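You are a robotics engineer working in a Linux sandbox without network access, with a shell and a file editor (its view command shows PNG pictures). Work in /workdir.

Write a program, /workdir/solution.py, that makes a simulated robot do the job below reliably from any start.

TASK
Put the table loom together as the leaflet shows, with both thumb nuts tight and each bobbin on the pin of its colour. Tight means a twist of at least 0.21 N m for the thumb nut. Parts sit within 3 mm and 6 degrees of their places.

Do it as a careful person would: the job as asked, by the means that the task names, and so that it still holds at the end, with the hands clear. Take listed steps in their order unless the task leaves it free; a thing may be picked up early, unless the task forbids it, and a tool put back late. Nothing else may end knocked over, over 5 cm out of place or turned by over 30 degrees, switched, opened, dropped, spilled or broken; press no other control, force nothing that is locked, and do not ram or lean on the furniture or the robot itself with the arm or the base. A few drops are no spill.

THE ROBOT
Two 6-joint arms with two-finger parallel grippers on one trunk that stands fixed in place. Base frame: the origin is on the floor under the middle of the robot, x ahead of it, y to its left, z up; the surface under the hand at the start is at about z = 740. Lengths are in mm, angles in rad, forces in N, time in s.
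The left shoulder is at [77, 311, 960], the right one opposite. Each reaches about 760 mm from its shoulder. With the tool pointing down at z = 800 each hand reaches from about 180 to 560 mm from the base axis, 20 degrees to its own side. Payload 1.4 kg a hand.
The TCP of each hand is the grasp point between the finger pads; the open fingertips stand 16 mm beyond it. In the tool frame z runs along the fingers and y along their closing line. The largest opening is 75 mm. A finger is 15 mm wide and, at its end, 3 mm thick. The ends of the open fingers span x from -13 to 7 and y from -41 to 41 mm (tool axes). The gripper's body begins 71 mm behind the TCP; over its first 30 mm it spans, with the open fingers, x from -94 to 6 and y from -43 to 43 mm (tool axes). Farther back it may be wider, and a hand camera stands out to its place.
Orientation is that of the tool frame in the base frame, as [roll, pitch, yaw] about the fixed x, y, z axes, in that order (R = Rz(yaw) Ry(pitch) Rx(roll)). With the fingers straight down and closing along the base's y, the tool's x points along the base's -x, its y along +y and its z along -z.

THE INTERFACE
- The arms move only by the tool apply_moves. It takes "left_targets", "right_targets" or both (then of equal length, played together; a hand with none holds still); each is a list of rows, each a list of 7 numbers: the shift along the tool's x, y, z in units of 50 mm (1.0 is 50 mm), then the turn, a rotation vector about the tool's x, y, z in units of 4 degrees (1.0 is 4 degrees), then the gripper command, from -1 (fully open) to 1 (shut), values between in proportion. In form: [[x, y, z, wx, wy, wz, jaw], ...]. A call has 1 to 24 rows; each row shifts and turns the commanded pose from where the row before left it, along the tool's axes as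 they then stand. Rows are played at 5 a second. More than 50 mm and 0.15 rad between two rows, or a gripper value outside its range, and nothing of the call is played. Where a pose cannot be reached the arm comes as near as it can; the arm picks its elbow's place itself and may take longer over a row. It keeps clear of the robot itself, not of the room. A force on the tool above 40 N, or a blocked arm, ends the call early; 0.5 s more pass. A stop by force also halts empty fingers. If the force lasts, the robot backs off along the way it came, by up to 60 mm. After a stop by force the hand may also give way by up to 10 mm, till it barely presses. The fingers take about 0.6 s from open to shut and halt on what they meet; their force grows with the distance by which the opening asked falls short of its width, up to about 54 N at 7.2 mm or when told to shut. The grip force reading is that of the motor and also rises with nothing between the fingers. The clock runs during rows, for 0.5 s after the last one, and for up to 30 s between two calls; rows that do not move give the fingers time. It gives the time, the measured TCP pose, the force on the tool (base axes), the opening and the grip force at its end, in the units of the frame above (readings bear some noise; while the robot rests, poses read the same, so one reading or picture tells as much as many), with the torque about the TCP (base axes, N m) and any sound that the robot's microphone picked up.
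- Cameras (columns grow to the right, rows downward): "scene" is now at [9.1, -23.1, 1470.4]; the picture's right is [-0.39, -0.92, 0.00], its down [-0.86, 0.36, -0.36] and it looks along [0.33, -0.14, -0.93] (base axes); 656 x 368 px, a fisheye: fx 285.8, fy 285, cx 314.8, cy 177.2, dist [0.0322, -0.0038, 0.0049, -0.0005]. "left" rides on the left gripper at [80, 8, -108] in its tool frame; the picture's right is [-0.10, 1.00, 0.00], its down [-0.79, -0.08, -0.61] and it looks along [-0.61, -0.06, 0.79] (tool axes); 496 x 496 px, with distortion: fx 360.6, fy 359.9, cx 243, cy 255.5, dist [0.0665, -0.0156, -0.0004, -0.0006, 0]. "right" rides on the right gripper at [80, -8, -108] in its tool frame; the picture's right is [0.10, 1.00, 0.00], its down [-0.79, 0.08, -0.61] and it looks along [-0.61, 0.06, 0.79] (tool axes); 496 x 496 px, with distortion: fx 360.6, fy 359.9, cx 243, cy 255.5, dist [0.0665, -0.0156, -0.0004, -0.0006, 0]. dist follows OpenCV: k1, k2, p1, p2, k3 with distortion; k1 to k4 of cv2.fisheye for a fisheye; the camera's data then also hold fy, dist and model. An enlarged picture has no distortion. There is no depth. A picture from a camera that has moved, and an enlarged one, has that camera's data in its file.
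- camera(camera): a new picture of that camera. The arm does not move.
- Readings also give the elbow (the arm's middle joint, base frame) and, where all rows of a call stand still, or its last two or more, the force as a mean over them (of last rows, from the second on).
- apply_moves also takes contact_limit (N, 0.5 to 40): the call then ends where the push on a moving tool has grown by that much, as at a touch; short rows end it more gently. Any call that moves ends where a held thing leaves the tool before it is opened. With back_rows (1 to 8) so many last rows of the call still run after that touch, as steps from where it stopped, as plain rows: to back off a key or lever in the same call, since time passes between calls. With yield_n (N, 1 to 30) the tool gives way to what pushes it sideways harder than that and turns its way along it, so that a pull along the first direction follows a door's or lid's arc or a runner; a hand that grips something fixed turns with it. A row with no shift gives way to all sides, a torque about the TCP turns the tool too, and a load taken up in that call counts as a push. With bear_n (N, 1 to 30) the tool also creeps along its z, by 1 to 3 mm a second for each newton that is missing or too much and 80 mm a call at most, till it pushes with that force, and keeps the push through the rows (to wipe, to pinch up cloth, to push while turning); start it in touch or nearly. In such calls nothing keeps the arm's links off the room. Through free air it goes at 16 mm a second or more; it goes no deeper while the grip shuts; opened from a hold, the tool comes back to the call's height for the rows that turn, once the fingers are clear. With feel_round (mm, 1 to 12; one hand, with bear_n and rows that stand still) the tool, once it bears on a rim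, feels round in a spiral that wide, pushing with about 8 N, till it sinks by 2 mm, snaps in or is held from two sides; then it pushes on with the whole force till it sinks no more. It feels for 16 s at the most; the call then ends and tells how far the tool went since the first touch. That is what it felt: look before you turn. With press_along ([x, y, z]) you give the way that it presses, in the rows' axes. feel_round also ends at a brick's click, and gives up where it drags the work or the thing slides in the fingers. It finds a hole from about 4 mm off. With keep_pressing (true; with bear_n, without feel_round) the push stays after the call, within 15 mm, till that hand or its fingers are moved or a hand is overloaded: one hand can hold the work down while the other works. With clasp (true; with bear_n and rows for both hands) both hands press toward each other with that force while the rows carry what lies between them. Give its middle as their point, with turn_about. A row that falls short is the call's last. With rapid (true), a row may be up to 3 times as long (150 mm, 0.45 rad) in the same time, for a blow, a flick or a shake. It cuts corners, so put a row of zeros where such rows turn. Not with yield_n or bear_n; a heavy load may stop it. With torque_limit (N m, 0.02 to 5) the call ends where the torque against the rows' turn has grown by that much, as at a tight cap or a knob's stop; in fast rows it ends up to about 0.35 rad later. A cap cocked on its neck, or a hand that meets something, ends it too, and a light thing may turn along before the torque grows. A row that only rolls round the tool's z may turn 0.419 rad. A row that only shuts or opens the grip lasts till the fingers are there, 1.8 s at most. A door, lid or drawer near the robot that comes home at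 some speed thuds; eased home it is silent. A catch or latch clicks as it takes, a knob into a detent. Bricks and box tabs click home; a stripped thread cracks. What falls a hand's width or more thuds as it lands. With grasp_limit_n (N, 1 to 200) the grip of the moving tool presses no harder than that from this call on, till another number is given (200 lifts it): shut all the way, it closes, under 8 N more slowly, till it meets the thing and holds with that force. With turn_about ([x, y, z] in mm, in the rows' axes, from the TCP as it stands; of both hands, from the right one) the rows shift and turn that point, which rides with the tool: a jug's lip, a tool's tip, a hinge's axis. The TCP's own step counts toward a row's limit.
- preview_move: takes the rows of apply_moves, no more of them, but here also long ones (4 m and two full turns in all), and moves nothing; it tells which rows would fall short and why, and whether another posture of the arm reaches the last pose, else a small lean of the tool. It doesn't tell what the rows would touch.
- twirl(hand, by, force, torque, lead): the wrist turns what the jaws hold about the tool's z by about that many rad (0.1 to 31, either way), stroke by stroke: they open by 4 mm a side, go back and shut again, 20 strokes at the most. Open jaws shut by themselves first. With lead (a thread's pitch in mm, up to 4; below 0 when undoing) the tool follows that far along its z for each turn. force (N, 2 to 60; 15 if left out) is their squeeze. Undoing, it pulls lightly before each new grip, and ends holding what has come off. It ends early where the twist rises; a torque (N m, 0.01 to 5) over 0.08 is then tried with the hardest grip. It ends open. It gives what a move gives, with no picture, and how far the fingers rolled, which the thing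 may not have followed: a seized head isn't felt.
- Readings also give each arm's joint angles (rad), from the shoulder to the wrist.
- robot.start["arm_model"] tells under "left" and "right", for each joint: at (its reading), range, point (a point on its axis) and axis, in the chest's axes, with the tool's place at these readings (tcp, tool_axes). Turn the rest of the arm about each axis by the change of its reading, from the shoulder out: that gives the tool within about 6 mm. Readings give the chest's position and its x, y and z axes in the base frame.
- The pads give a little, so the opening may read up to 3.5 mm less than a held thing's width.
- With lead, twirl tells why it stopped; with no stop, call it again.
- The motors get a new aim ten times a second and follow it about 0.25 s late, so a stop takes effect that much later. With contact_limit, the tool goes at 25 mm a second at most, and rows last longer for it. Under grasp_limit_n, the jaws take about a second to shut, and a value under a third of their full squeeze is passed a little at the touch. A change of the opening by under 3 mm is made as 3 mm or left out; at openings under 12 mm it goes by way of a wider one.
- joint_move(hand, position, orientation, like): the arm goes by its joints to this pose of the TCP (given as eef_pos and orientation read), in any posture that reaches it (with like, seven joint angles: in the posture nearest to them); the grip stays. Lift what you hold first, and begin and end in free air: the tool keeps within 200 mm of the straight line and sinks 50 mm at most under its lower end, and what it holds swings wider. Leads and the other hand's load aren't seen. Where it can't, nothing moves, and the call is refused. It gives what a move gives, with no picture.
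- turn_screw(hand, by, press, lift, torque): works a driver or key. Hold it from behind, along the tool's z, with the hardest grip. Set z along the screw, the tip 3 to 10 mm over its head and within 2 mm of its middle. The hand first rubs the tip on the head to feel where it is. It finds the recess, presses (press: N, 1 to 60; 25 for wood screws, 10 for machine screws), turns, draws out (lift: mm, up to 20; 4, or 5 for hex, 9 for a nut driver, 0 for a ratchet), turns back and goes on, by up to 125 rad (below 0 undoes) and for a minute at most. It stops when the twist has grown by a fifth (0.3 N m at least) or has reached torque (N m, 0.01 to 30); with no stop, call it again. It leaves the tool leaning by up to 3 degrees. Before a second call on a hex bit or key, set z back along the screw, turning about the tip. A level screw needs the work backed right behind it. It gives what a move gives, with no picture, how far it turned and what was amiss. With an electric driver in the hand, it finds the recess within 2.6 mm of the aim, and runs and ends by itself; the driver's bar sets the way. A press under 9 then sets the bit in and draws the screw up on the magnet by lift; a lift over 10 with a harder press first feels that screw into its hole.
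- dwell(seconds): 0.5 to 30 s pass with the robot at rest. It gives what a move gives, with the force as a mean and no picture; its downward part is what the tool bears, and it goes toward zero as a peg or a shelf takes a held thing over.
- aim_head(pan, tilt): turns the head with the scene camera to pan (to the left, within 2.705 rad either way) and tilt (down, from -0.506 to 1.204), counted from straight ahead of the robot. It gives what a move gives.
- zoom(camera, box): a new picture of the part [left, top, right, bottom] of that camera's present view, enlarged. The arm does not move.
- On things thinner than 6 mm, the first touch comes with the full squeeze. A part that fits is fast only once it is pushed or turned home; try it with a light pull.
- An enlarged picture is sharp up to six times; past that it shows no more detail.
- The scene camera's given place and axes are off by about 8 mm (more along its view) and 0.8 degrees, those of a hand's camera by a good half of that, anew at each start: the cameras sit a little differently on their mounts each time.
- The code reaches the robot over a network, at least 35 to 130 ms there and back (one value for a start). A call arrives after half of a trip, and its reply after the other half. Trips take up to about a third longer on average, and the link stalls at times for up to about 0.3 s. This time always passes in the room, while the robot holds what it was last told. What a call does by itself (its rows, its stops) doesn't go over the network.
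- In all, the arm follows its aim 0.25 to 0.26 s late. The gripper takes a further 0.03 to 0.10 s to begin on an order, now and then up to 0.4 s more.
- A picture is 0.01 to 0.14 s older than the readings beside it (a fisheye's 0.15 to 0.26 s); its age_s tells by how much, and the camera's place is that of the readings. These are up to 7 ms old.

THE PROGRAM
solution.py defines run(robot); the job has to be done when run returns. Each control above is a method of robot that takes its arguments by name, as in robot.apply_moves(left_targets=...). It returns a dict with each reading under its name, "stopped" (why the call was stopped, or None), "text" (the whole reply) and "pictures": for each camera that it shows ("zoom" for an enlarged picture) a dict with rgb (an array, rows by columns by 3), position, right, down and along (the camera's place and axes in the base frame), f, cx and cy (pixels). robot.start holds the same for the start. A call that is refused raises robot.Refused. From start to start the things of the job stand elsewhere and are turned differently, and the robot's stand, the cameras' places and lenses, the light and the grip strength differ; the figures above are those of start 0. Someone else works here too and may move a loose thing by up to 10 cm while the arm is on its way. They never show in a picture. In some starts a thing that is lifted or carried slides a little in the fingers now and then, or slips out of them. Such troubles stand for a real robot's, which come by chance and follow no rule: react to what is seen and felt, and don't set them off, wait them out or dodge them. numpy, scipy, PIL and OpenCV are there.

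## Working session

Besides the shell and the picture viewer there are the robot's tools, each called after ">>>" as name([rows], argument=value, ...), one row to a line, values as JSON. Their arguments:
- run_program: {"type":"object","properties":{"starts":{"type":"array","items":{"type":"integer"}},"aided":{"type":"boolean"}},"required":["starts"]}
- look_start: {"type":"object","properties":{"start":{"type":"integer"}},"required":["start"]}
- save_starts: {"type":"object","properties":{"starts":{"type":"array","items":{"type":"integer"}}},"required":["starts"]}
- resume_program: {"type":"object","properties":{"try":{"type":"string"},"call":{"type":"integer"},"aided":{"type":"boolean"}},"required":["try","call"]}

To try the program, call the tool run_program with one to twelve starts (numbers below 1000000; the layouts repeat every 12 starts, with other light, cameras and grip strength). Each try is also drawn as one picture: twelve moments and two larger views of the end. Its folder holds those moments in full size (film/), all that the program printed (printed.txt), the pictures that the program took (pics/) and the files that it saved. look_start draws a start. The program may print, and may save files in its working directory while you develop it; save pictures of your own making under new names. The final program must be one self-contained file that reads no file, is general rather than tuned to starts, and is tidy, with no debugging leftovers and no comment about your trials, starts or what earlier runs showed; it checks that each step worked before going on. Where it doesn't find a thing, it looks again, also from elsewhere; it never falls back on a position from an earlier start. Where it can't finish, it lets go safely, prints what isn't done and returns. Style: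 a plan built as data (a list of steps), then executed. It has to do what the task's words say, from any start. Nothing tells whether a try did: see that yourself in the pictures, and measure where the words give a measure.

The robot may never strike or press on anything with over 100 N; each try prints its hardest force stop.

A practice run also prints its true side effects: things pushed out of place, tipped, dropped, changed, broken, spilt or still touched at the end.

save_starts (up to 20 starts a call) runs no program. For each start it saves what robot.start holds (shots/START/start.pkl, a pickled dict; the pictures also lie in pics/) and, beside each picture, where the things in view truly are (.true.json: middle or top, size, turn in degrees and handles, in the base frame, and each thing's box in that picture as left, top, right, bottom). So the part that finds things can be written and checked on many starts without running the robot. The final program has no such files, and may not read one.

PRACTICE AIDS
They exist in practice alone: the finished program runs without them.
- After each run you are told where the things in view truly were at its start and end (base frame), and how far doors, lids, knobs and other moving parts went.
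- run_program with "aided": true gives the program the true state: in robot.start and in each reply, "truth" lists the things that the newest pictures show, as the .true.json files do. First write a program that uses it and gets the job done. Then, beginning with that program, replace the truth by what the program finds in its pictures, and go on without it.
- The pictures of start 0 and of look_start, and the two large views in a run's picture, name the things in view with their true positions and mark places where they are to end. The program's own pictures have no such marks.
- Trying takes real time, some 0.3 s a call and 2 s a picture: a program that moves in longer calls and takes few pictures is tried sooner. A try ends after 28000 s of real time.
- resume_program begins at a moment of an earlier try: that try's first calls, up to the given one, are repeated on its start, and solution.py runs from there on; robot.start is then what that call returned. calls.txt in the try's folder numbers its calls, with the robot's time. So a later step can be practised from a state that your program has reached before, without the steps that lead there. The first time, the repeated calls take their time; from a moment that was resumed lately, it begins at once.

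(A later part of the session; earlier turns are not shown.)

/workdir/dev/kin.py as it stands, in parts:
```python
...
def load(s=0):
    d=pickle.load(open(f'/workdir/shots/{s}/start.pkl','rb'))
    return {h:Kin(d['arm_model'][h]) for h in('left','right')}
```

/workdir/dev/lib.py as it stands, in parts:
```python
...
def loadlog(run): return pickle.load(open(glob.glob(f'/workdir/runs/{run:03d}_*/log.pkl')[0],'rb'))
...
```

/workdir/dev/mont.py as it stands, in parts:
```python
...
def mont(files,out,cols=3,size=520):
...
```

```bash
cd /workdir && cat dev/lib.py dev/head0.py dev/calib1.py dev/mont.py; cat solution.py | tail -60
```

```text
import glob,pickle,sys,time
sys.path.insert(0,'/workdir/dev')
for _f in sorted(glob.glob('/workdir/src/*.py')):
    exec(compile(open(_f).read(),_f,'exec'))
from mont import mont
np.set_printoptions(precision=2,suppress=True,linewidth=200)
def campose(d): 
    return pose(d['position'],Rotation.from_matrix(np.array([d['right'],d['down'],d['along']]).T).as_matrix())
def dg(g): return np.r_[g[:3],g[3:]/DEG]
def overlay(fit,pic,scale=2,box=None):
    im=cv2.resize(pic.rgb[...,::-1],None,fx=scale,fy=scale,interpolation=cv2.INTER_CUBIC).copy()
    for p in fit.probes:
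        if p.picture is pic:
            miss=p.miss if p.miss is not None else np.zeros(len(p))
            for (u,v),m in zip((p.pixels()+.5)*scale-.5,miss):
                cv2.circle(im,(int(round(u*8)),int(round(v*8))),9,(0,255,0) if abs(m)<1 else (255,0,255),-1,cv2.LINE_AA,3)
    return im
def loadlog(run): return pickle.load(open(glob.glob(f'/workdir/runs/{run:03d}_*/log.pkl')[0],'rb'))
def true_world(truth):
    out=[]
    for t in truth:
        k=[k for k in SHAPES if k in t['name']]
        if not k: continue
        k=k[0]; x,y,z=t['centre']; yaw=t['yaw']*DEG
        if k in('board','side','rail','tray'): yaw+=np.pi/2
        z0=z if k=='roller' else t['foot_top_z'][0]
        out.append(Node(t['name'],flat(x,y,z0,yaw),SHAPES[k],cov=spread((1,1,.05),(.05,.05,1))))
    return out
import numpy as np, pickle, time, os
from scipy.spatial.transform import Rotation as Rot
np.set_printoptions(precision=2,suppress=True,linewidth=200)
def rv(v): return Rot.from_rotvec(v).as_matrix()
def T(R=np.eye(3),p=(0,0,0)):
    M=np.eye(4); M[:3,:3]=R; M[:3,3]=p; return M
def tool(yaw,tilt,spin=0):
    return rv([0,0,np.radians(yaw)])@rv([0,-np.radians(tilt),0])@np.diag([-1.,1,-1])@rv([0,0,np.radians(spin)])
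def pose(r,h): return T(Rot.from_euler('xyz',r[h+'_orientation']).as_matrix(),r[h+'_eef_pos'])
def diff(A,B): return np.r_[B[:3,3]-A[:3,3],np.degrees(Rot.from_matrix(B[:3,:3]@A[:3,:3].T).as_rotvec())]
def rows(A,B,jaw,step=25,turn=0.1,n=None):
    w=Rot.from_matrix(A[:3,:3].T@B[:3,:3]).as_rotvec(); d=B[:3,3]-A[:3,3]
    n=n or int(max(1,np.ceil(np.linalg.norm(d)/step),np.ceil(np.linalg.norm(w)/turn)))
    return [[*map(float,(A[:3,:3]@rv(w*i/n)).T@d/n/50),*map(float,np.degrees(w)/n/4),jaw] for i in range(n)]
def proj(p, P):
    d = np.array(P) - p['position']
    x, y, z = d @ p['right'], d @ p['down'], d @ p['along']
    r = np.hypot(x, y); th = np.arctan2(r, z); k = p['dist']
    td = th * (1 + k[0]*th**2 + k[1]*th**4 + k[2]*th**6 + k[3]*th**8)
    return p['cx'] + p['f']*td*x/r, p['cy'] + p['fy']*td*y/r
class Log:
    def __init__(s,robot): s.r=robot; s.f=open('trace.txt','w',buffering=1); s.log=[('start',{},robot.start)]; s.start=robot.start; s.Refused=robot.Refused
    def __getattr__(s,n):
        def f(**k):
            t=time.time(); r=getattr(s.r,n)(**k); s.log.append((n,k,r))
            s.f.write(f'#{len(s.log)-1} {n} {time.time()-t:.1f}s clock {r.get("clock")} stopped {r.get("stopped")}\n')
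            return r
        return f
    def save(s): pickle.dump(s.log,open('log.pkl','wb'))
exec(open('/workdir/dev/lib.py').read())
from kin import Kin
g=Shape()
for s in(-1,1): g.solid([(x,s*y,16) for x in(-5,5) for y in (37,41)]+[(x,s*y,-71) for x in(-70,6) for y in (37,75)])
g.block((-94,0),(-60,60),(-110,-68)); g.finish()
L4=loadlog(4); out={}
for st in (0,12):
    L=pickle.load(open(f'/workdir/runs/005_start{st}/log.pkl','rb'))
    W=true_world(L4[10][2]['truth'])+[n for n in true_world(L4[38][2]['truth']) if 'frame' in n.name]
    d=L[3][2]['pictures']['zoom']
    cam=Node('scene',campose(d),cov=spread(8,0.8))
    pics=[Picture(L[i][2]['pictures']['zoom'],cam) for i in range(3,8)]
    f=Fit(pics,W,[cam],W).run()
    f=Fit(pics,W,[n for n in W if 'board' not in n.name],W); f.refine()
    K={h:Kin(L[0][2]['arm_model'][h]) for h in('left','right')}
    for i,(n,k,r) in enumerate(L):
        if n=='zoom' and k['camera']!='scene':
            h=k['camera']; m=L[i-1][2]
            Tt=pose(m[h+'_eef_pos'],Rotation.from_euler('xyz',m[h+'_orientation']).as_matrix())
            hand=Node('hand',Tt,g,cov=spread(7,3),margin=3)
            d=r['pictures']['zoom']; c=Node('cam',inv(Tt)@campose(d),parent=hand)
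            p=Picture(d,c)
            f=Fit([p],W,[hand],W+[hand]).run()
            q=np.array(m[h+'_joint angles'])[[0,1,3,4,5,6]]
            qc=K[h].ik(L[i-1][1]['cmd'],q)[0]; qr=K[h].ik(Tt,q)[0]
            out.setdefault((st,h),[]).append(dict(i=i,q=q,qr=qr,qc=qc,read=Tt,true=hand.local,cov=f.cov_of(hand),merit=f.merit,n=sum(map(len,f.probes)),K=K[h]))
pickle.dump(out,open('/tmp/cal.pkl','wb'))
import sys,cv2,numpy as np
def mont(files,out,cols=3,size=520):
    ims=[]
    for f in files:
        im=cv2.imread(f) if isinstance(f,str) else f
        s=size/max(im.shape[:2]); im=cv2.resize(im,None,fx=s,fy=s,interpolation=cv2.INTER_AREA if s<1 else cv2.INTER_CUBIC)
        c=np.zeros((size,size,3),np.uint8); c[:im.shape[0],:im.shape[1]]=im[:size,:size]
        if isinstance(f,str): cv2.putText(c,f.split('/')[-1][:-4],(4,14),0,0.5,(0,255,255),1)
        ims.append(c)
    while len(ims)%cols: ims.append(np.zeros_like(ims[0]))
    cv2.imwrite(out,np.vstack([np.hstack(ims[i:i+cols]) for i in range(0,len(ims),cols)]))
if __name__=='__main__': mont(sys.argv[4:],sys.argv[1],int(sys.argv[2]),int(sys.argv[3]))
    x, y, z = d @ p['right'], d @ p['down'], d @ p['along']
    r = np.hypot(x, y); th = np.arctan2(r, z); k = p['dist']
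    td = th * (1 + k[0]*th**2 + k[1]*th**4 + k[2]*th**6 + k[3]*th**8)
    return p['cx'] + p['f']*td*x/r, p['cy'] + p['fy']*td*y/r
class Log:
    def __init__(s,robot): s.r=robot; s.f=open('trace.txt','w',buffering=1); s.log=[('start',{},robot.start)]; s.start=robot.start; s.Refused=robot.Refused
    def __getattr__(s,n):
        def f(**k):
            t=time.time(); r=getattr(s.r,n)(**k); s.log.append((n,k,r))
            s.f.write(f'#{len(s.log)-1} {n} {time.time()-t:.1f}s clock {r.get("clock")} stopped {r.get("stopped")}\n')
            return r
        return f
    def save(s): pickle.dump(s.log,open('log.pkl','wb'))
def run(robot):
    R=Log(robot)
    try: go(R)
    finally: R.save()
def go(R):
    r=R.aim_head(pan=0.0,tilt=0.95)
    cmd={h:pose(r,h) for h in('left','right')}
    def mv(h,G,jaw=-1,step=40,n=None,**k):
        rw=rows(cmd[h],G,jaw,step,0.14,n)
        for i in range(0,len(rw),24): r=R.apply_moves(**{h+'_targets':rw[i:i+24]},**k)
        cmd[h]=G; R.log[-1][1]['cmd']=G
        R.f.write(f"   off {diff(G,pose(r,h))} F {r[h+'_force']} w {r[h+'_width']} {r[h+'_finger_force']}\n"); return r
    def shot(h,box=(0,0,496,496)): return R.zoom(camera=h,box=list(box))
    # close-ups of the right tray
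    mv('right',T(tool(0,25),(420,-290,900)))
    mv('right',T(tool(0,25),(450,-290,800))); shot('right',(130,20,370,260))
    mv('right',T(tool(0,25),(450,-290,900)))
    mv('right',T(tool(-90,25),(490,-330,900)))
    mv('right',T(tool(-90,25),(490,-330,860))); shot('right',(130,60,370,300))
    mv('right',T(tool(0,25),(560,-290,900)))
    mv('right',T(tool(0,15),(580,-280,850))); shot('right',(130,20,470,360))
    mv('right',T(tool(0,25),(450,-290,950)))
    # the left gripper from the side
    mv('left',T(tool(0,0),(380,150,900)))
    mv('left',T(tool(0,0),(380,40,860)))
    mv('right',T(tool(80,55),(400,-130,930))); shot('right')
    for jaw in (-1,0,1):
        mv('left',cmd['left'],jaw,n=5); shot('left')
    shot('right')
    mv('left',T(tool(-70,0),(380,40,860)),-1); shot('right')
    mv('left',T(tool(70,0),(380,40,860)),-1); shot('right')
    mv('right',T(tool(0,25),(400,-290,950)))
    # close-ups of the left tray from low down
    mv('left',T(tool(0,40),(380,250,900)))
    mv('left',T(tool(0,45),(430,250,810))); shot('left',(100,60,400,360))
    mv('left',T(tool(20,45),(430,110,810))); shot('left',(100,60,400,360))
    # stiffness against the table
    mv('left',T(tool(0,20),(400,110,900)),1)
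    for z in (780,765,760,755,750,745,740,735,730):
        r=mv('left',T(tool(0,20),(400,110,z)),1,step=10)
        if r['left_force'][2]>20: break
    for dy in (2,4,6,9,12,16,20): mv('left',T(tool(0,20),(400,110+dy,z)),1)
    r=mv('left',T(tool(0,20),(400,110,800)),1)
    r=mv('left',T(tool(0,20),(400,110,730)),1,step=4,contact_limit=4); print(r['text'][:400])
    for i in range(2):
        r=R.apply_moves(left_targets=[[0,0,0,0,0,0,1]]); print(r['left_eef_pos'],r['left_force'])
    r=R.apply_moves(left_targets=[[0,0,-.4,0,0,0,1]]); print(r['left_eef_pos'],r['left_force'])
```

```bash
cd /workdir && ls runs/006_start0 runs/006_start0/pics runs/005_start0/pics runs/004_start0/pics start0/pics shots/0 shots/0/pics && cat runs/006_start0/trace.txt | head -90
```

```text
runs/004_start0/pics:
000_left.json
000_left.png
000_right.json
000_right.png
000_scene.json
000_scene.png
002_scene.json
002_scene.png
003_zoom.json
003_zoom.png
004_zoom.json
004_zoom.png
005_zoom.json
005_zoom.png
006_zoom.json
006_zoom.png
007_zoom.json
007_zoom.png
008_zoom.json
008_zoom.png
009_zoom.json
009_zoom.png
011_zoom.json
011_zoom.png
031_zoom.json
031_zoom.png
033_zoom.json
033_zoom.png
036_zoom.json
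036_zoom.png
038_zoom.json
038_zoom.png
040_zoom.json
040_zoom.png
044_zoom.json
044_zoom.png
046_zoom.json
046_zoom.png
049_zoom.json
049_zoom.png
051_zoom.json
051_zoom.png
054_scene.json
054_scene.png
055_zoom.json
055_zoom.png

runs/005_start0/pics:
000_left.json
000_left.png
000_right.json
000_right.png
000_scene.json
000_scene.png
002_scene.json
002_scene.png
003_zoom.json
003_zoom.png
004_zoom.json
004_zoom.png
005_zoom.json
005_zoom.png
006_zoom.json
006_zoom.png
007_zoom.json
007_zoom.png
010_zoom.json
010_zoom.png
013_zoom.json
013_zoom.png
015_zoom.json
015_zoom.png
017_zoom.json
017_zoom.png
020_zoom.json
020_zoom.png
022_zoom.json
022_zoom.png
025_zoom.json
025_zoom.png
027_zoom.json
027_zoom.png
029_zoom.json
029_zoom.png
032_zoom.json
032_zoom.png
034_zoom.json
034_zoom.png
036_zoom.json
036_zoom.png
039_zoom.json
039_zoom.png
041_zoom.json
041_zoom.png
043_zoom.json
043_zoom.png
046_zoom.json
046_zoom.png
048_zoom.json
048_zoom.png
051_zoom.json
051_zoom.png
053_zoom.json
053_zoom.png
055_zoom.json
055_zoom.png
058_zoom.json
058_zoom.png
060_zoom.json
060_zoom.png
063_zoom.json
063_zoom.png
065_zoom.json
065_zoom.png
071_zoom.json
071_zoom.png
073_zoom.json
073_zoom.png
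076_zoom.json
076_zoom.png
078_zoom.json
078_zoom.png
081_zoom.json
081_zoom.png
083_zoom.json
083_zoom.png
085_zoom.json
085_zoom.png
088_zoom.json
088_zoom.png
090_zoom.json
090_zoom.png
093_zoom.json
093_zoom.png
095_zoom.json
095_zoom.png
097_zoom.json
097_zoom.png
099_zoom.json
099_zoom.png
102_zoom.json
102_zoom.png
104_zoom.json
104_zoom.png
106_zoom.json
106_zoom.png
109_zoom.json
109_zoom.png
111_zoom.json
111_zoom.png
113_zoom.json
113_zoom.png
116_zoom.json
116_zoom.png
118_zoom.json
118_zoom.png
120_zoom.json
120_zoom.png
123_zoom.json
123_zoom.png
125_zoom.json
125_zoom.png

runs/006_start0:
calls.txt
film
film.png
log.pkl
pics
printed.txt
solution.py
trace.txt

runs/006_start0/pics:
000_left.json
000_left.png
000_right.json
000_right.png
000_scene.json
000_scene.png
004_zoom.json
004_zoom.png
009_zoom.json
009_zoom.png
013_zoom.json
013_zoom.png
019_zoom.json
019_zoom.png
022_zoom.json
022_zoom.png
024_zoom.json
024_zoom.png
026_zoom.json
026_zoom.png
027_zoom.json
027_zoom.png
030_zoom.json
030_zoom.png
032_zoom.json
032_zoom.png
037_zoom.json
037_zoom.png
040_zoom.json
040_zoom.png

shots/0:
pics
start.pkl

shots/0/pics:
000_left.json
000_left.png
000_left.true.json
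000_right.json
000_right.png
000_right.true.json
000_scene.json
000_scene.png
000_scene.true.json

start0/pics:
000_left.json
000_left.png
000_right.json
000_right.png
000_scene.json
000_scene.png
#1 aim_head 1.2s clock 1.3 stopped None
#2 apply_moves 1.9s clock 3.3 stopped None
   off [-0.4  -1.2   2.6   0.02 -0.1  -0.08] F [-1.2, -0.8, -0.1] w 75.0 0.2
#3 apply_moves 1.3s clock 4.5 stopped None
   off [ 0.7  -0.2   3.9  -0.03 -0.32 -0.11] F [-0.4, 0.3, 1.1] w 75.0 0.2
#4 zoom 1.1s clock None stopped None
#5 apply_moves 1.2s clock 5.8 stopped None
   off [-1.9  -1.   -3.8  -0.03  0.42 -0.11] F [-1.3, 0.7, -1.1] w 75.0 0.1
#6 apply_moves 3.9s clock 8.8 stopped None
   off [-0.5   0.8   1.6   0.08 -0.24  0.12] F [-0.1, 0.2, 0.0] w 75.0 0.1
#7 apply_moves 0.5s clock 9.6 stopped None
   off [ 1.1   1.    2.8   0.08 -0.24  0.18] F [1.3, -0.1, 0.4] w 75.0 0.0
#8 zoom 0.9s clock None stopped None
#9 apply_moves 2.3s clock 12.7 stopped None
   off [-0.1  -0.4   1.   -0.19 -0.38 -0.47] F [-2.1, -1.3, -0.6] w 75.0 0.0
#10 apply_moves 1.5s clock 13.8 stopped None
   off [ 0.5  -2.8   1.9  -0.09 -0.13 -0.23] F [-4.7, -0.7, -0.5] w 75.0 0.0
#11 zoom 0.8s clock None stopped None
#12 apply_moves 1.1s clock 15.5 stopped None
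   off [-0.5  -0.1  -1.   -0.03  0.42 -0.04] F [2.0, 0.1, 1.0] w 75.0 0.0
#13 apply_moves 2.2s clock 17.9 stopped None
   off [-0.3  -0.7   0.9  -0.26 -0.11 -0.03] F [-1.6, 0.3, -1.1] w 75.0 0.1
#14 apply_moves 1.4s clock 19.1 stopped None
   off [-0.3   2.2   1.5  -0.38  0.11 -0.03] F [-1.8, 1.0, 0.6] w 75.0 0.0
#15 apply_moves 2.5s clock 21.9 stopped None
   off [-0.5  -1.4  -0.3  -0.09  0.14 -0.44] F [-1.8, 0.0, -1.4] w 75.0 0.1
#16 zoom 2.4s clock None stopped None
#17 apply_moves 0.9s clock 23.6 stopped None
   off [ 0.7   0.8   2.2  -0.61 -0.11 -0.09] F [-0.8, 0.4, 0.2] w 75.0 0.1
#18 zoom 1.3s clock None stopped None
#19 apply_moves 1.4s clock 25.7 stopped None
   off [ 0.9   1.    2.1  -0.38 -0.17 -0.09] F [-0.1, 0.5, 0.0] w 38.0 0.0
#20 zoom 0.8s clock None stopped None
#21 apply_moves 1.4s clock 27.8 stopped None
   off [ 1.2   0.4   1.8  -0.21 -0.29 -0.09] F [-0.8, 0.0, -0.8] w 0.0 42.0
#22 zoom 0.8s clock None stopped None
#23 zoom 0.8s clock None stopped None
#24 apply_moves 1.6s clock 30.4 stopped None
   off [ 0.1   0.2  -0.9   0.01 -0.03  0.29] F [3.0, -2.1, 0.6] w 74.5 0.0
#25 zoom 1.5s clock None stopped None
#26 apply_moves 2.8s clock 34.7 stopped None
   off [-0.4   0.1  -0.9   0.03  0.09 -0.07] F [2.4, -2.2, -0.1] w 74.5 0.1
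#27 zoom 0.9s clock None stopped None
#28 apply_moves 2.0s clock 37.8 stopped None
   off [-1.5   1.5   0.9   0.19  0.02  0.46] F [1.7, 0.5, 0.5] w 75.0 0.0
#29 apply_moves 2.3s clock 40.4 stopped None
   off [-0.2  -1.3   0.4   0.2   0.41  0.26] F [0.0, 0.4, -0.4] w 74.5 0.1
#30 apply_moves 1.0s clock 41.6 stopped None
   off [-0.4  -0.4   3.1  -0.15 -0.09  0.23] F [-1.2, -0.3, 1.1] w 74.5 0.0
#31 zoom 2.0s clock None stopped None
#32 apply_moves 1.0s clock 43.1 stopped None
   off [-0.9  -0.3   1.4  -0.11 -0.14 -0.17] F [-0.9, 1.9, 0.3] w 74.5 0.3
#33 zoom 2.0s clock None stopped None
#34 apply_moves 1.0s clock 44.6 stopped None
   off [-2.2   0.5  -3.6   0.02  0.29  0.1 ] F [-0.8, 0.5, -1.1] w 0.0 39.9
#35 apply_moves 1.9s clock 47.6 stopped None
   off [ 0.6  -1.9   3.6  -0.35 -0.4   0.08] F [-0.1, -0.1, -0.7] w 0.0 39.6
#36 apply_moves 0.9s clock 48.6 stopped None
   off [ 0.1  -1.6   3.9  -0.3  -0.28  0.1 ] F [-0.4, -0.3, 0.1] w 0.0 40.0
#37 apply_moves 1.6s clock 49.4 stopped None
   off [ 0.8  -1.6   3.5  -0.3  -0.28  0.1 ] F [0.4, 0.5, -0.5] w 0.0 40.1
#38 apply_moves 0.8s clock 50.2 stopped None
   off [ 0.2  -1.4   3.4  -0.3  -0.28  0.1 ] F [0.5, 0.1, 1.0] w 0.0 40.6
#39 apply_moves 0.8s clock 51.0 stopped None
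   off [ 0.5  -1.5   4.1  -0.3  -0.28  0.1 ] F [-1.0, 0.4, 2.6] w 0.0 40.1
#40 apply_moves 0.9s clock 51.8 stopped None
   off [ 0.2  -2.    8.7  -0.3  -0.34 -0.09] F [-3.1, 1.9, 5.9] w 0.0 40.6
#41 apply_moves 0.6s clock 52.6 stopped None
   off [ 0.3 -2.1 13.7 -0.3 -0.4 -0.2] F [-2.2, 0.7, 8.3] w 0.0 40.2
#42 apply_moves 0.6s clock 53.4 stopped None
   off [ 0.7  -1.2  18.3  -0.19 -0.34 -0.16] F [-5.2, 2.0, 12.3] w 0.0 40.3
#43 apply_moves 0.7s clock 54.2 stopped None
   off [ 0.6  -1.3  23.   -0.19 -0.28 -0.28] F [-4.8, 2.4, 16.6] w 0.0 40.4
#44 apply_moves 1.2s clock 55.0 stopped None
   off [ 0.7  -3.1  23.1  -0.19 -0.28 -0.33] F [-4.4, 0.9, 16.4] w 0.0 39.7
#45 apply_moves 0.7s clock 55.8 stopped None
   off [ 0.8  -4.8  23.1  -0.46 -0.22 -0.55] F [-4.0, 1.5, 17.3] w 0.0 39.8
#46 apply_moves 0.6s clock 56.6 stopped None
   off [ 0.9  -7.   23.3  -0.95 -0.17 -0.67] F [-5.2, 0.6, 17.4] w 0.0 40.2
#47 apply_moves 0.6s clock 57.4 stopped None
   off [ 1.   -9.7  23.2  -1.43 -0.22 -0.73] F [-5.3, -0.3, 17.4] w 0.0 40.1
#48 apply_moves 0.7s clock 58.2 stopped None
   off [  1.1  -12.1   23.3   -2.08  -0.17  -0.85] F [-5.4, 0.2, 16.7] w 0.0 39.7
#49 apply_moves 0.6s clock 59.0 stopped None
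   off [  1.1  -15.7   23.2   -2.94  -0.28  -0.99] F [-5.2, -1.4, 16.8] w 0.0 40.3
#50 apply_moves 0.6s clock 59.8 stopped None
   off [  1.   -19.2   23.    -3.74  -0.35  -1.17] F [-4.5, -1.1, 15.6] w 0.0 39.5
#51 apply_moves 1.6s clock 60.8 stopped None
   off [-0.1   1.1  -1.2  -0.46  0.12 -0.02] F [-0.6, -0.4, 0.0] w 0.0 40.1
#52 apply_moves 2.4s clock 64.4 stopped stopped in row 15 (left hand): the force on the tool changed by as much as was asked; the commanded pose now lies on the row's line, as far along as the tool got
```

View /workdir/start0/pics/000_scene.png

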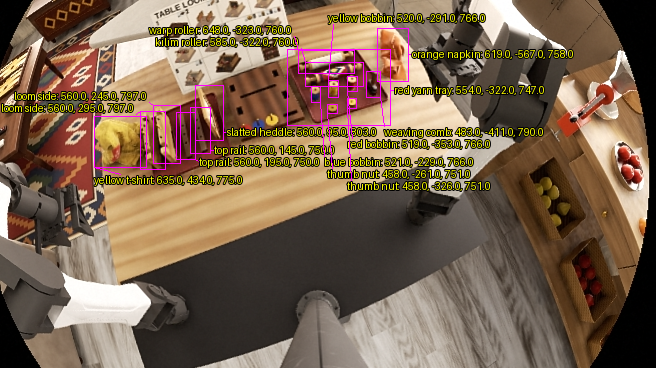

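```bash
cd /workdir && python3 dev/mont.py /tmp/a.png 3 600 runs/004_start0/pics/00{3,4,5,6,7,8}_zoom.png && python3 dev/mont.py /tmp/b.png 3 600 runs/006_start0/pics/{004,009,013,019,030,032}_zoom.png && python3 dev/mont.py /tmp/c.png 3 600 runs/006_start0/pics/{022,024,026,027,037,040}_zoom.png; cat shots/0/pics/000_scene.true.json | head -c 5000
```

```text
{"time_s": 0.0, "things": [{"name": "loom side", "centre": [560.0, 295.0, 797.0], "size": [16.0, 170.0, 106.0], "yaw": -90.0, "tilt": 0, "foot_top_z": [744.0, 850.0], "box": [140, 111, 165, 169]}, {"name": "top rail", "centre": [560.0, 195.0, 750.0], "size": [18.0, 170.0, 12.0], "yaw": -90.0, "tilt": 0, "foot_top_z": [744.0, 756.0], "box": [176, 112, 195, 159]}, {"name": "loom side", "centre": [560.0, 245.0, 797.0], "size": [16.0, 170.0, 106.0], "yaw": -90.0, "tilt": 0, "foot_top_z": [744.0, 850.0], "box": [153, 105, 180, 163]}, {"name": "top rail", "centre": [560.0, 145.0, 750.0], "size": [18.0, 170.0, 12.0], "yaw": -90.0, "tilt": 0, "foot_top_z": [744.0, 756.0], "box": [190, 107, 210, 153]}, {"name": "kilim roller", "centre": [585.0, -322.0, 760.0], "size": [198.0, 32.0, 32.0], "yaw": -91.0, "tilt": 4, "foot_top_z": [743.0, 777.0], "box": [305, 62, 363, 86]}, {"name": "warp roller", "centre": [648.0, -323.0, 760.0], "size": [198.0, 32.0, 32.0], "yaw": -91.0, "tilt": 4, "foot_top_z": [743.0, 777.0], "box": [298, 50, 354, 73]}, {"name": "slatted heddle", "centre": [560.0, 95.0, 803.0], "size": [120.0, 10.0, 118.0], "yaw": 0.0, "tilt": 0, "foot_top_z": [744.0, 862.0], "box": [195, 85, 223, 140]}, {"name": "weaving comb", "centre": [483.0, -411.0, 790.0], "size": [44.0, 20.0, 92.0], "yaw": -1.0, "tilt": 0, "foot_top_z": [744.0, 836.0], "box": [366, 71, 380, 97]}, {"name": "red bobbin", "centre": [519.0, -353.0, 766.0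], "size": [28.0, 28.0, 45.0], "yaw": -91.0, "tilt": 0, "foot_top_z": [744.0, 789.0], "box": [347, 76, 357, 91]}, {"name": "blue bobbin", "centre": [521.0, -229.0, 766.0], "size": [28.0, 28.0, 45.0], "yaw": -91.0, "tilt": 0, "foot_top_z": [744.0, 789.0], "box": [311, 86, 320, 102]}, {"name": "yellow bobbin", "centre": [520.0, -291.0, 766.0], "size": [28.0, 28.0, 45.0], "yaw": -91.0, "tilt": 0, "foot_top_z": [744.0, 789.0], "box": [328, 80, 338, 97]}, {"name": "thumb nut", "centre": [458.0, -261.0, 751.0], "size": [29.0, 29.0, 15.0], "yaw": 89.0, "tilt": 0, "foot_top_z": [744.0, 759.0], "box": [327, 104, 337, 113]}, {"name": "thumb nut", "centre": [458.0, -326.0, 751.0], "size": [29.0, 29.0, 15.0], "yaw": 89.0, "tilt": 0, "foot_top_z": [744.0, 759.0], "box": [347, 98, 356, 108]}, {"name": "red yarn tray", "centre": [554.0, -322.0, 747.0], "size": [260.0, 250.0, 14.0], "yaw": -91.0, "tilt": 0, "foot_top_z": [740.0, 754.0], "box": [287, 49, 390, 125]}, {"name": "yellow t-shirt", "centre": [635.0, 434.0, 775.0], "corners": [[531.0, 385.0, 749.0], [694.0, 355.0, 747.0], [720.0, 508.0, 746.0], [586.0, 516.0, 741.0]], "top_z": 857.0, "own_corners": [[656.0, 344.0, 754.0], [669.0, 429.0, 742.0], [707.0, 504.0, 741.0], [545.0, 395.0, 744.0]], "lies_open": 0.22, "neck": [594.0, 520.0, 744.0], "box": [94, 116, 146, 167]}, {"name": "orange napkin", "centre": [619.0, -567.0, 758.0], "corners": [[483.0, -553.0, 741.0], [699.0, -625.0, 755.0], [725.0, -591.0, 766.0], [545.0, -479.0, 747.0]], "top_z": 791.0, "own_corners": [[627.0, -548.0, 741.0], [721.0, -593.0, 741.0], [531.0, -557.0, 780.0], [483.0, -553.0, 741.0]], "lies_open": 0.22, "box": [377, 28, 408, 81]}]}
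```

View /tmp/a.png

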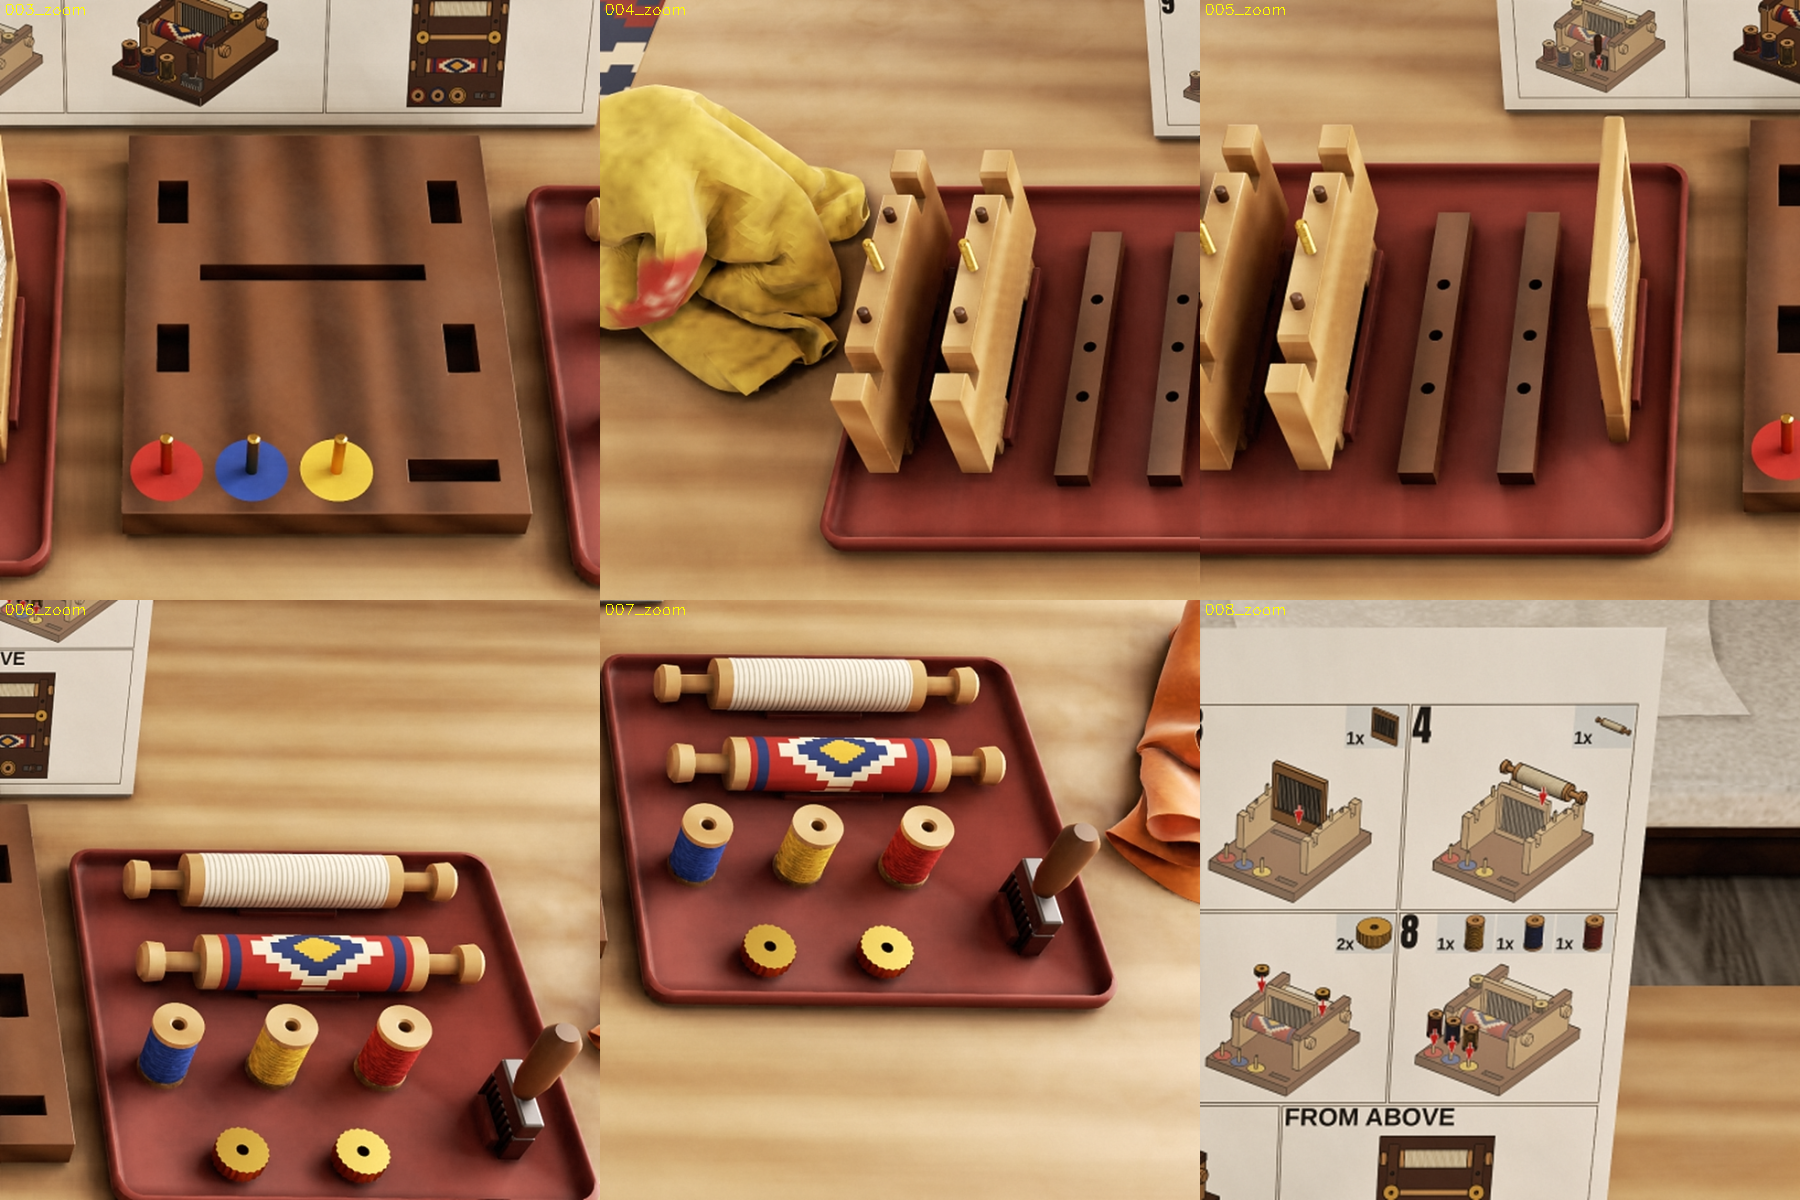

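View /tmp/b.png

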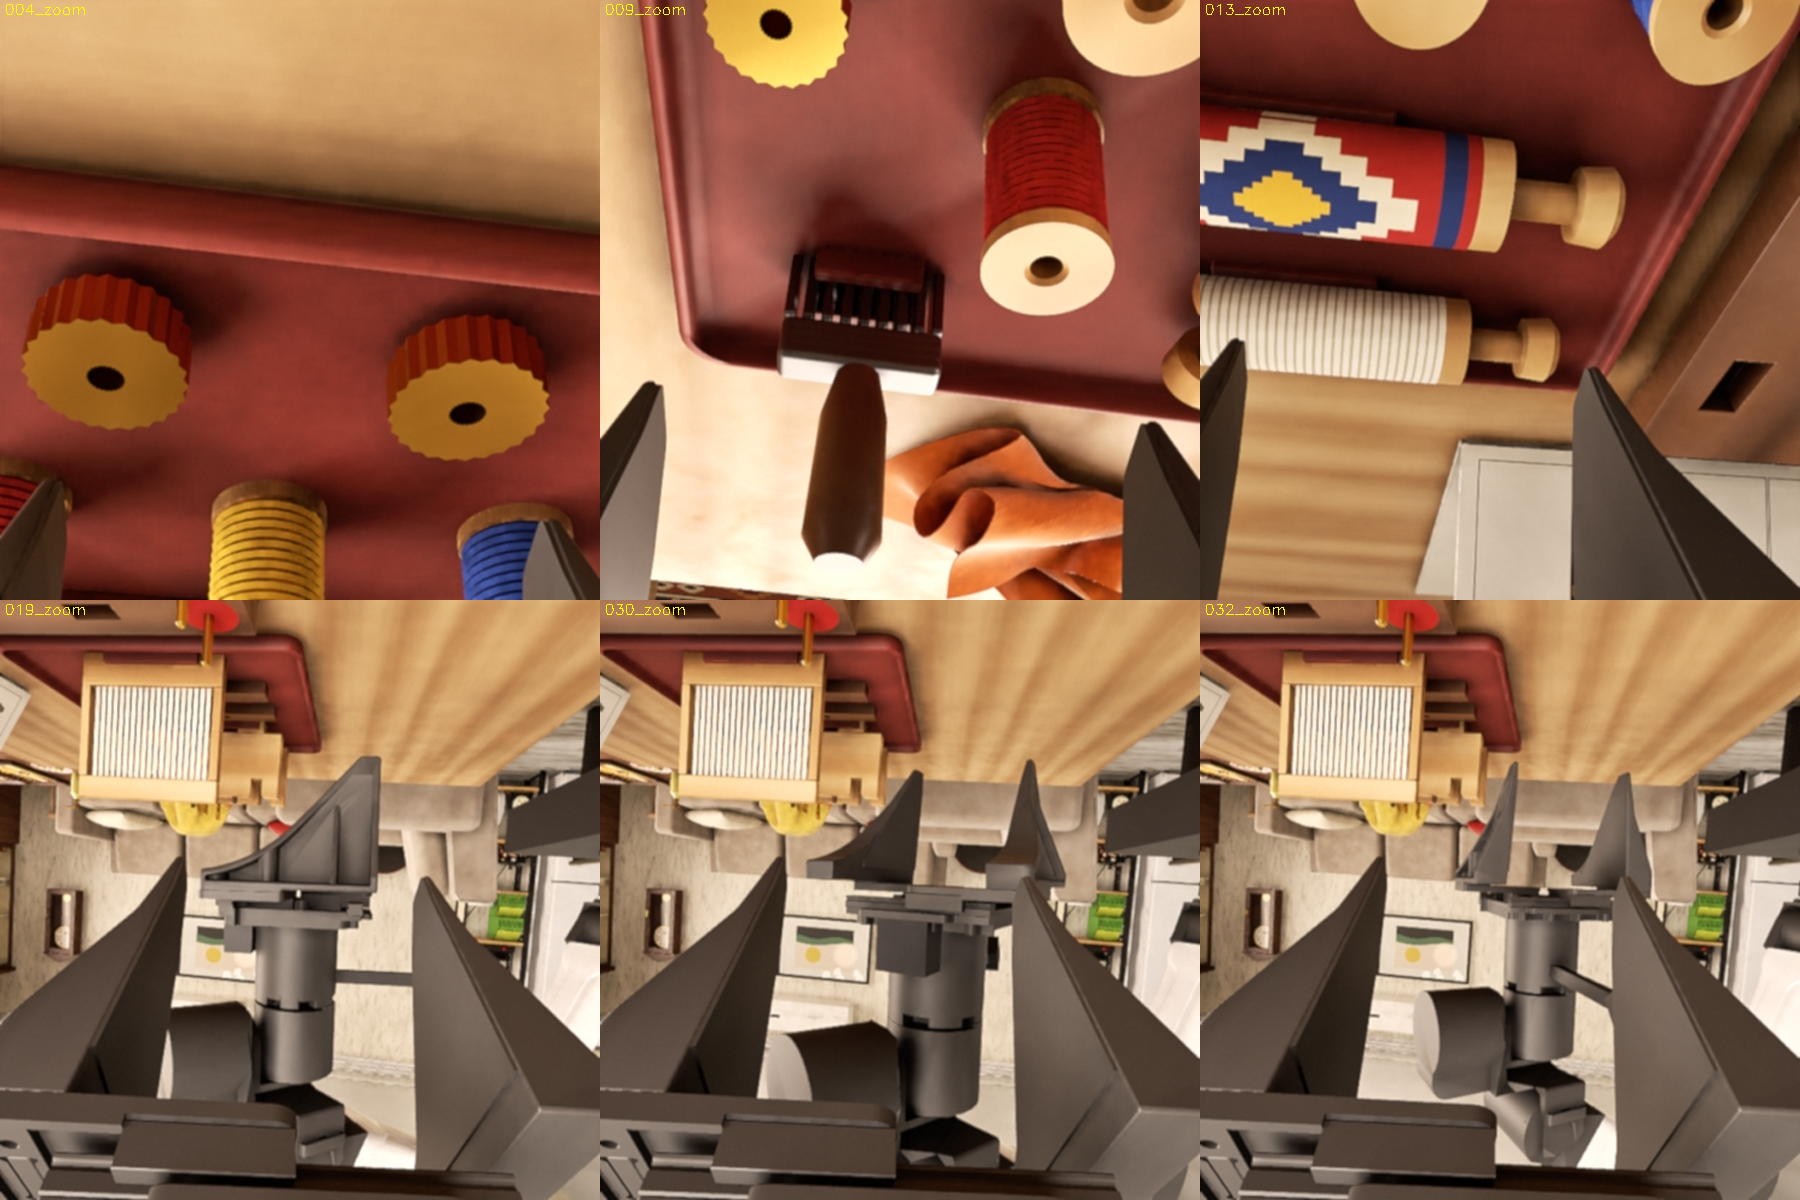

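View /tmp/c.png

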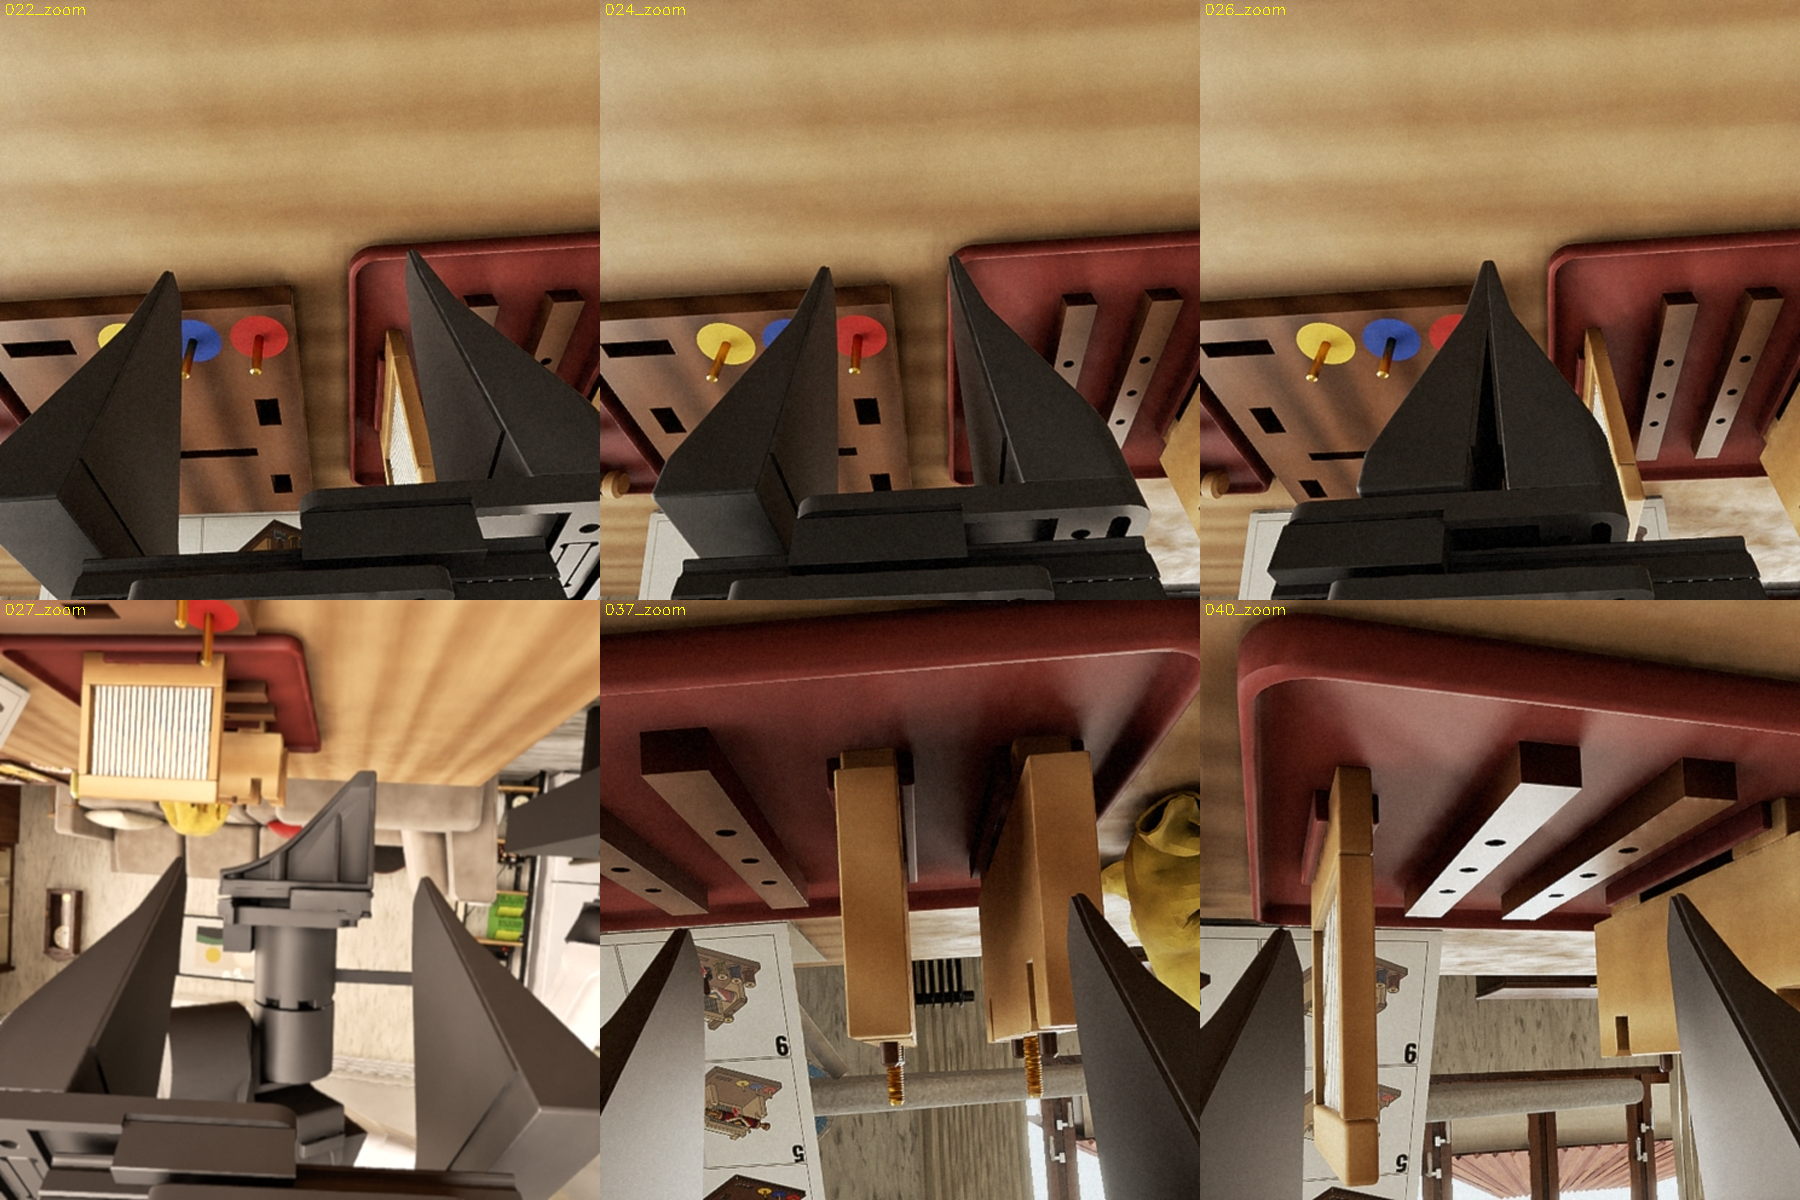

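```bash
cd /workdir
cat > /tmp/v.py <<'E'
exec(open('/workdir/dev/lib.py').read())
L=loadlog(6)
print(L[0][2]['arm_model']['left']['range'],L[0][2]['arm_model']['right']['range'])
ims=[]
for i,box in ((18,(100,190,230,320)),(18,(290,190,420,320)),(22,(175,200,305,330)),(16,(110,190,240,320)),(16,(290,200,420,330)),(16,(220,110,350,240))):
    im=L[i][2]['pictures']['zoom']['rgb'][box[1]:box[3],box[0]:box[2],::-1]
    im=(255*(im/255.)**0.6).astype(np.uint8)
    ims.append(np.ascontiguousarray(im))
mont(ims,'/tmp/a.png',3,560)
for i in (16,18,20,22): 
    d=L[i][2]['pictures']['zoom']; print(i,d['f'],d['cx'],d['cy'],d['rgb'].shape)
S=pickle.load(open('/workdir/shots/0/start.pkl','rb')); print({k:v for k,v in S['pictures']['left'].items() if k!='rgb'})
E
python3 /tmp/v.py
```

```text
[[-2.58309, 3.01942], [-1.53589, 2.05949], [0.0, 0.0], [0.03491, 3.05433], [-1.53589, 1.53589], [0.03491, 3.10669], [-2.05949, 2.05949]] [[-2.58309, 3.01942], [-1.53589, 2.05949], [0.0, 0.0], [0.03491, 3.05433], [-1.53589, 1.53589], [0.03491, 3.10669], [-2.05949, 2.05949]]
16 369.9 242.8 254.7 (496, 496, 3)
18 369.9 242.8 254.7 (496, 496, 3)
20 369.9 242.8 254.7 (496, 496, 3)
22 369.9 242.8 254.7 (496, 496, 3)
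{'position': array([ 187.5,  463.6, 1069. ]), 'right': array([0.09, 1.  , 0.01]), 'down': array([ 0.79, -0.08,  0.61]), 'along': array([ 0.61, -0.05, -0.79]), 'f': 360.6, 'cx': 243.0, 'cy': 255.5, 'fy': 359.9, 'dist': array([ 0.07, -0.02, -0.  , -0.  ,  0.  ]), 'model': 'radial', 'age_s': 0.025}
```

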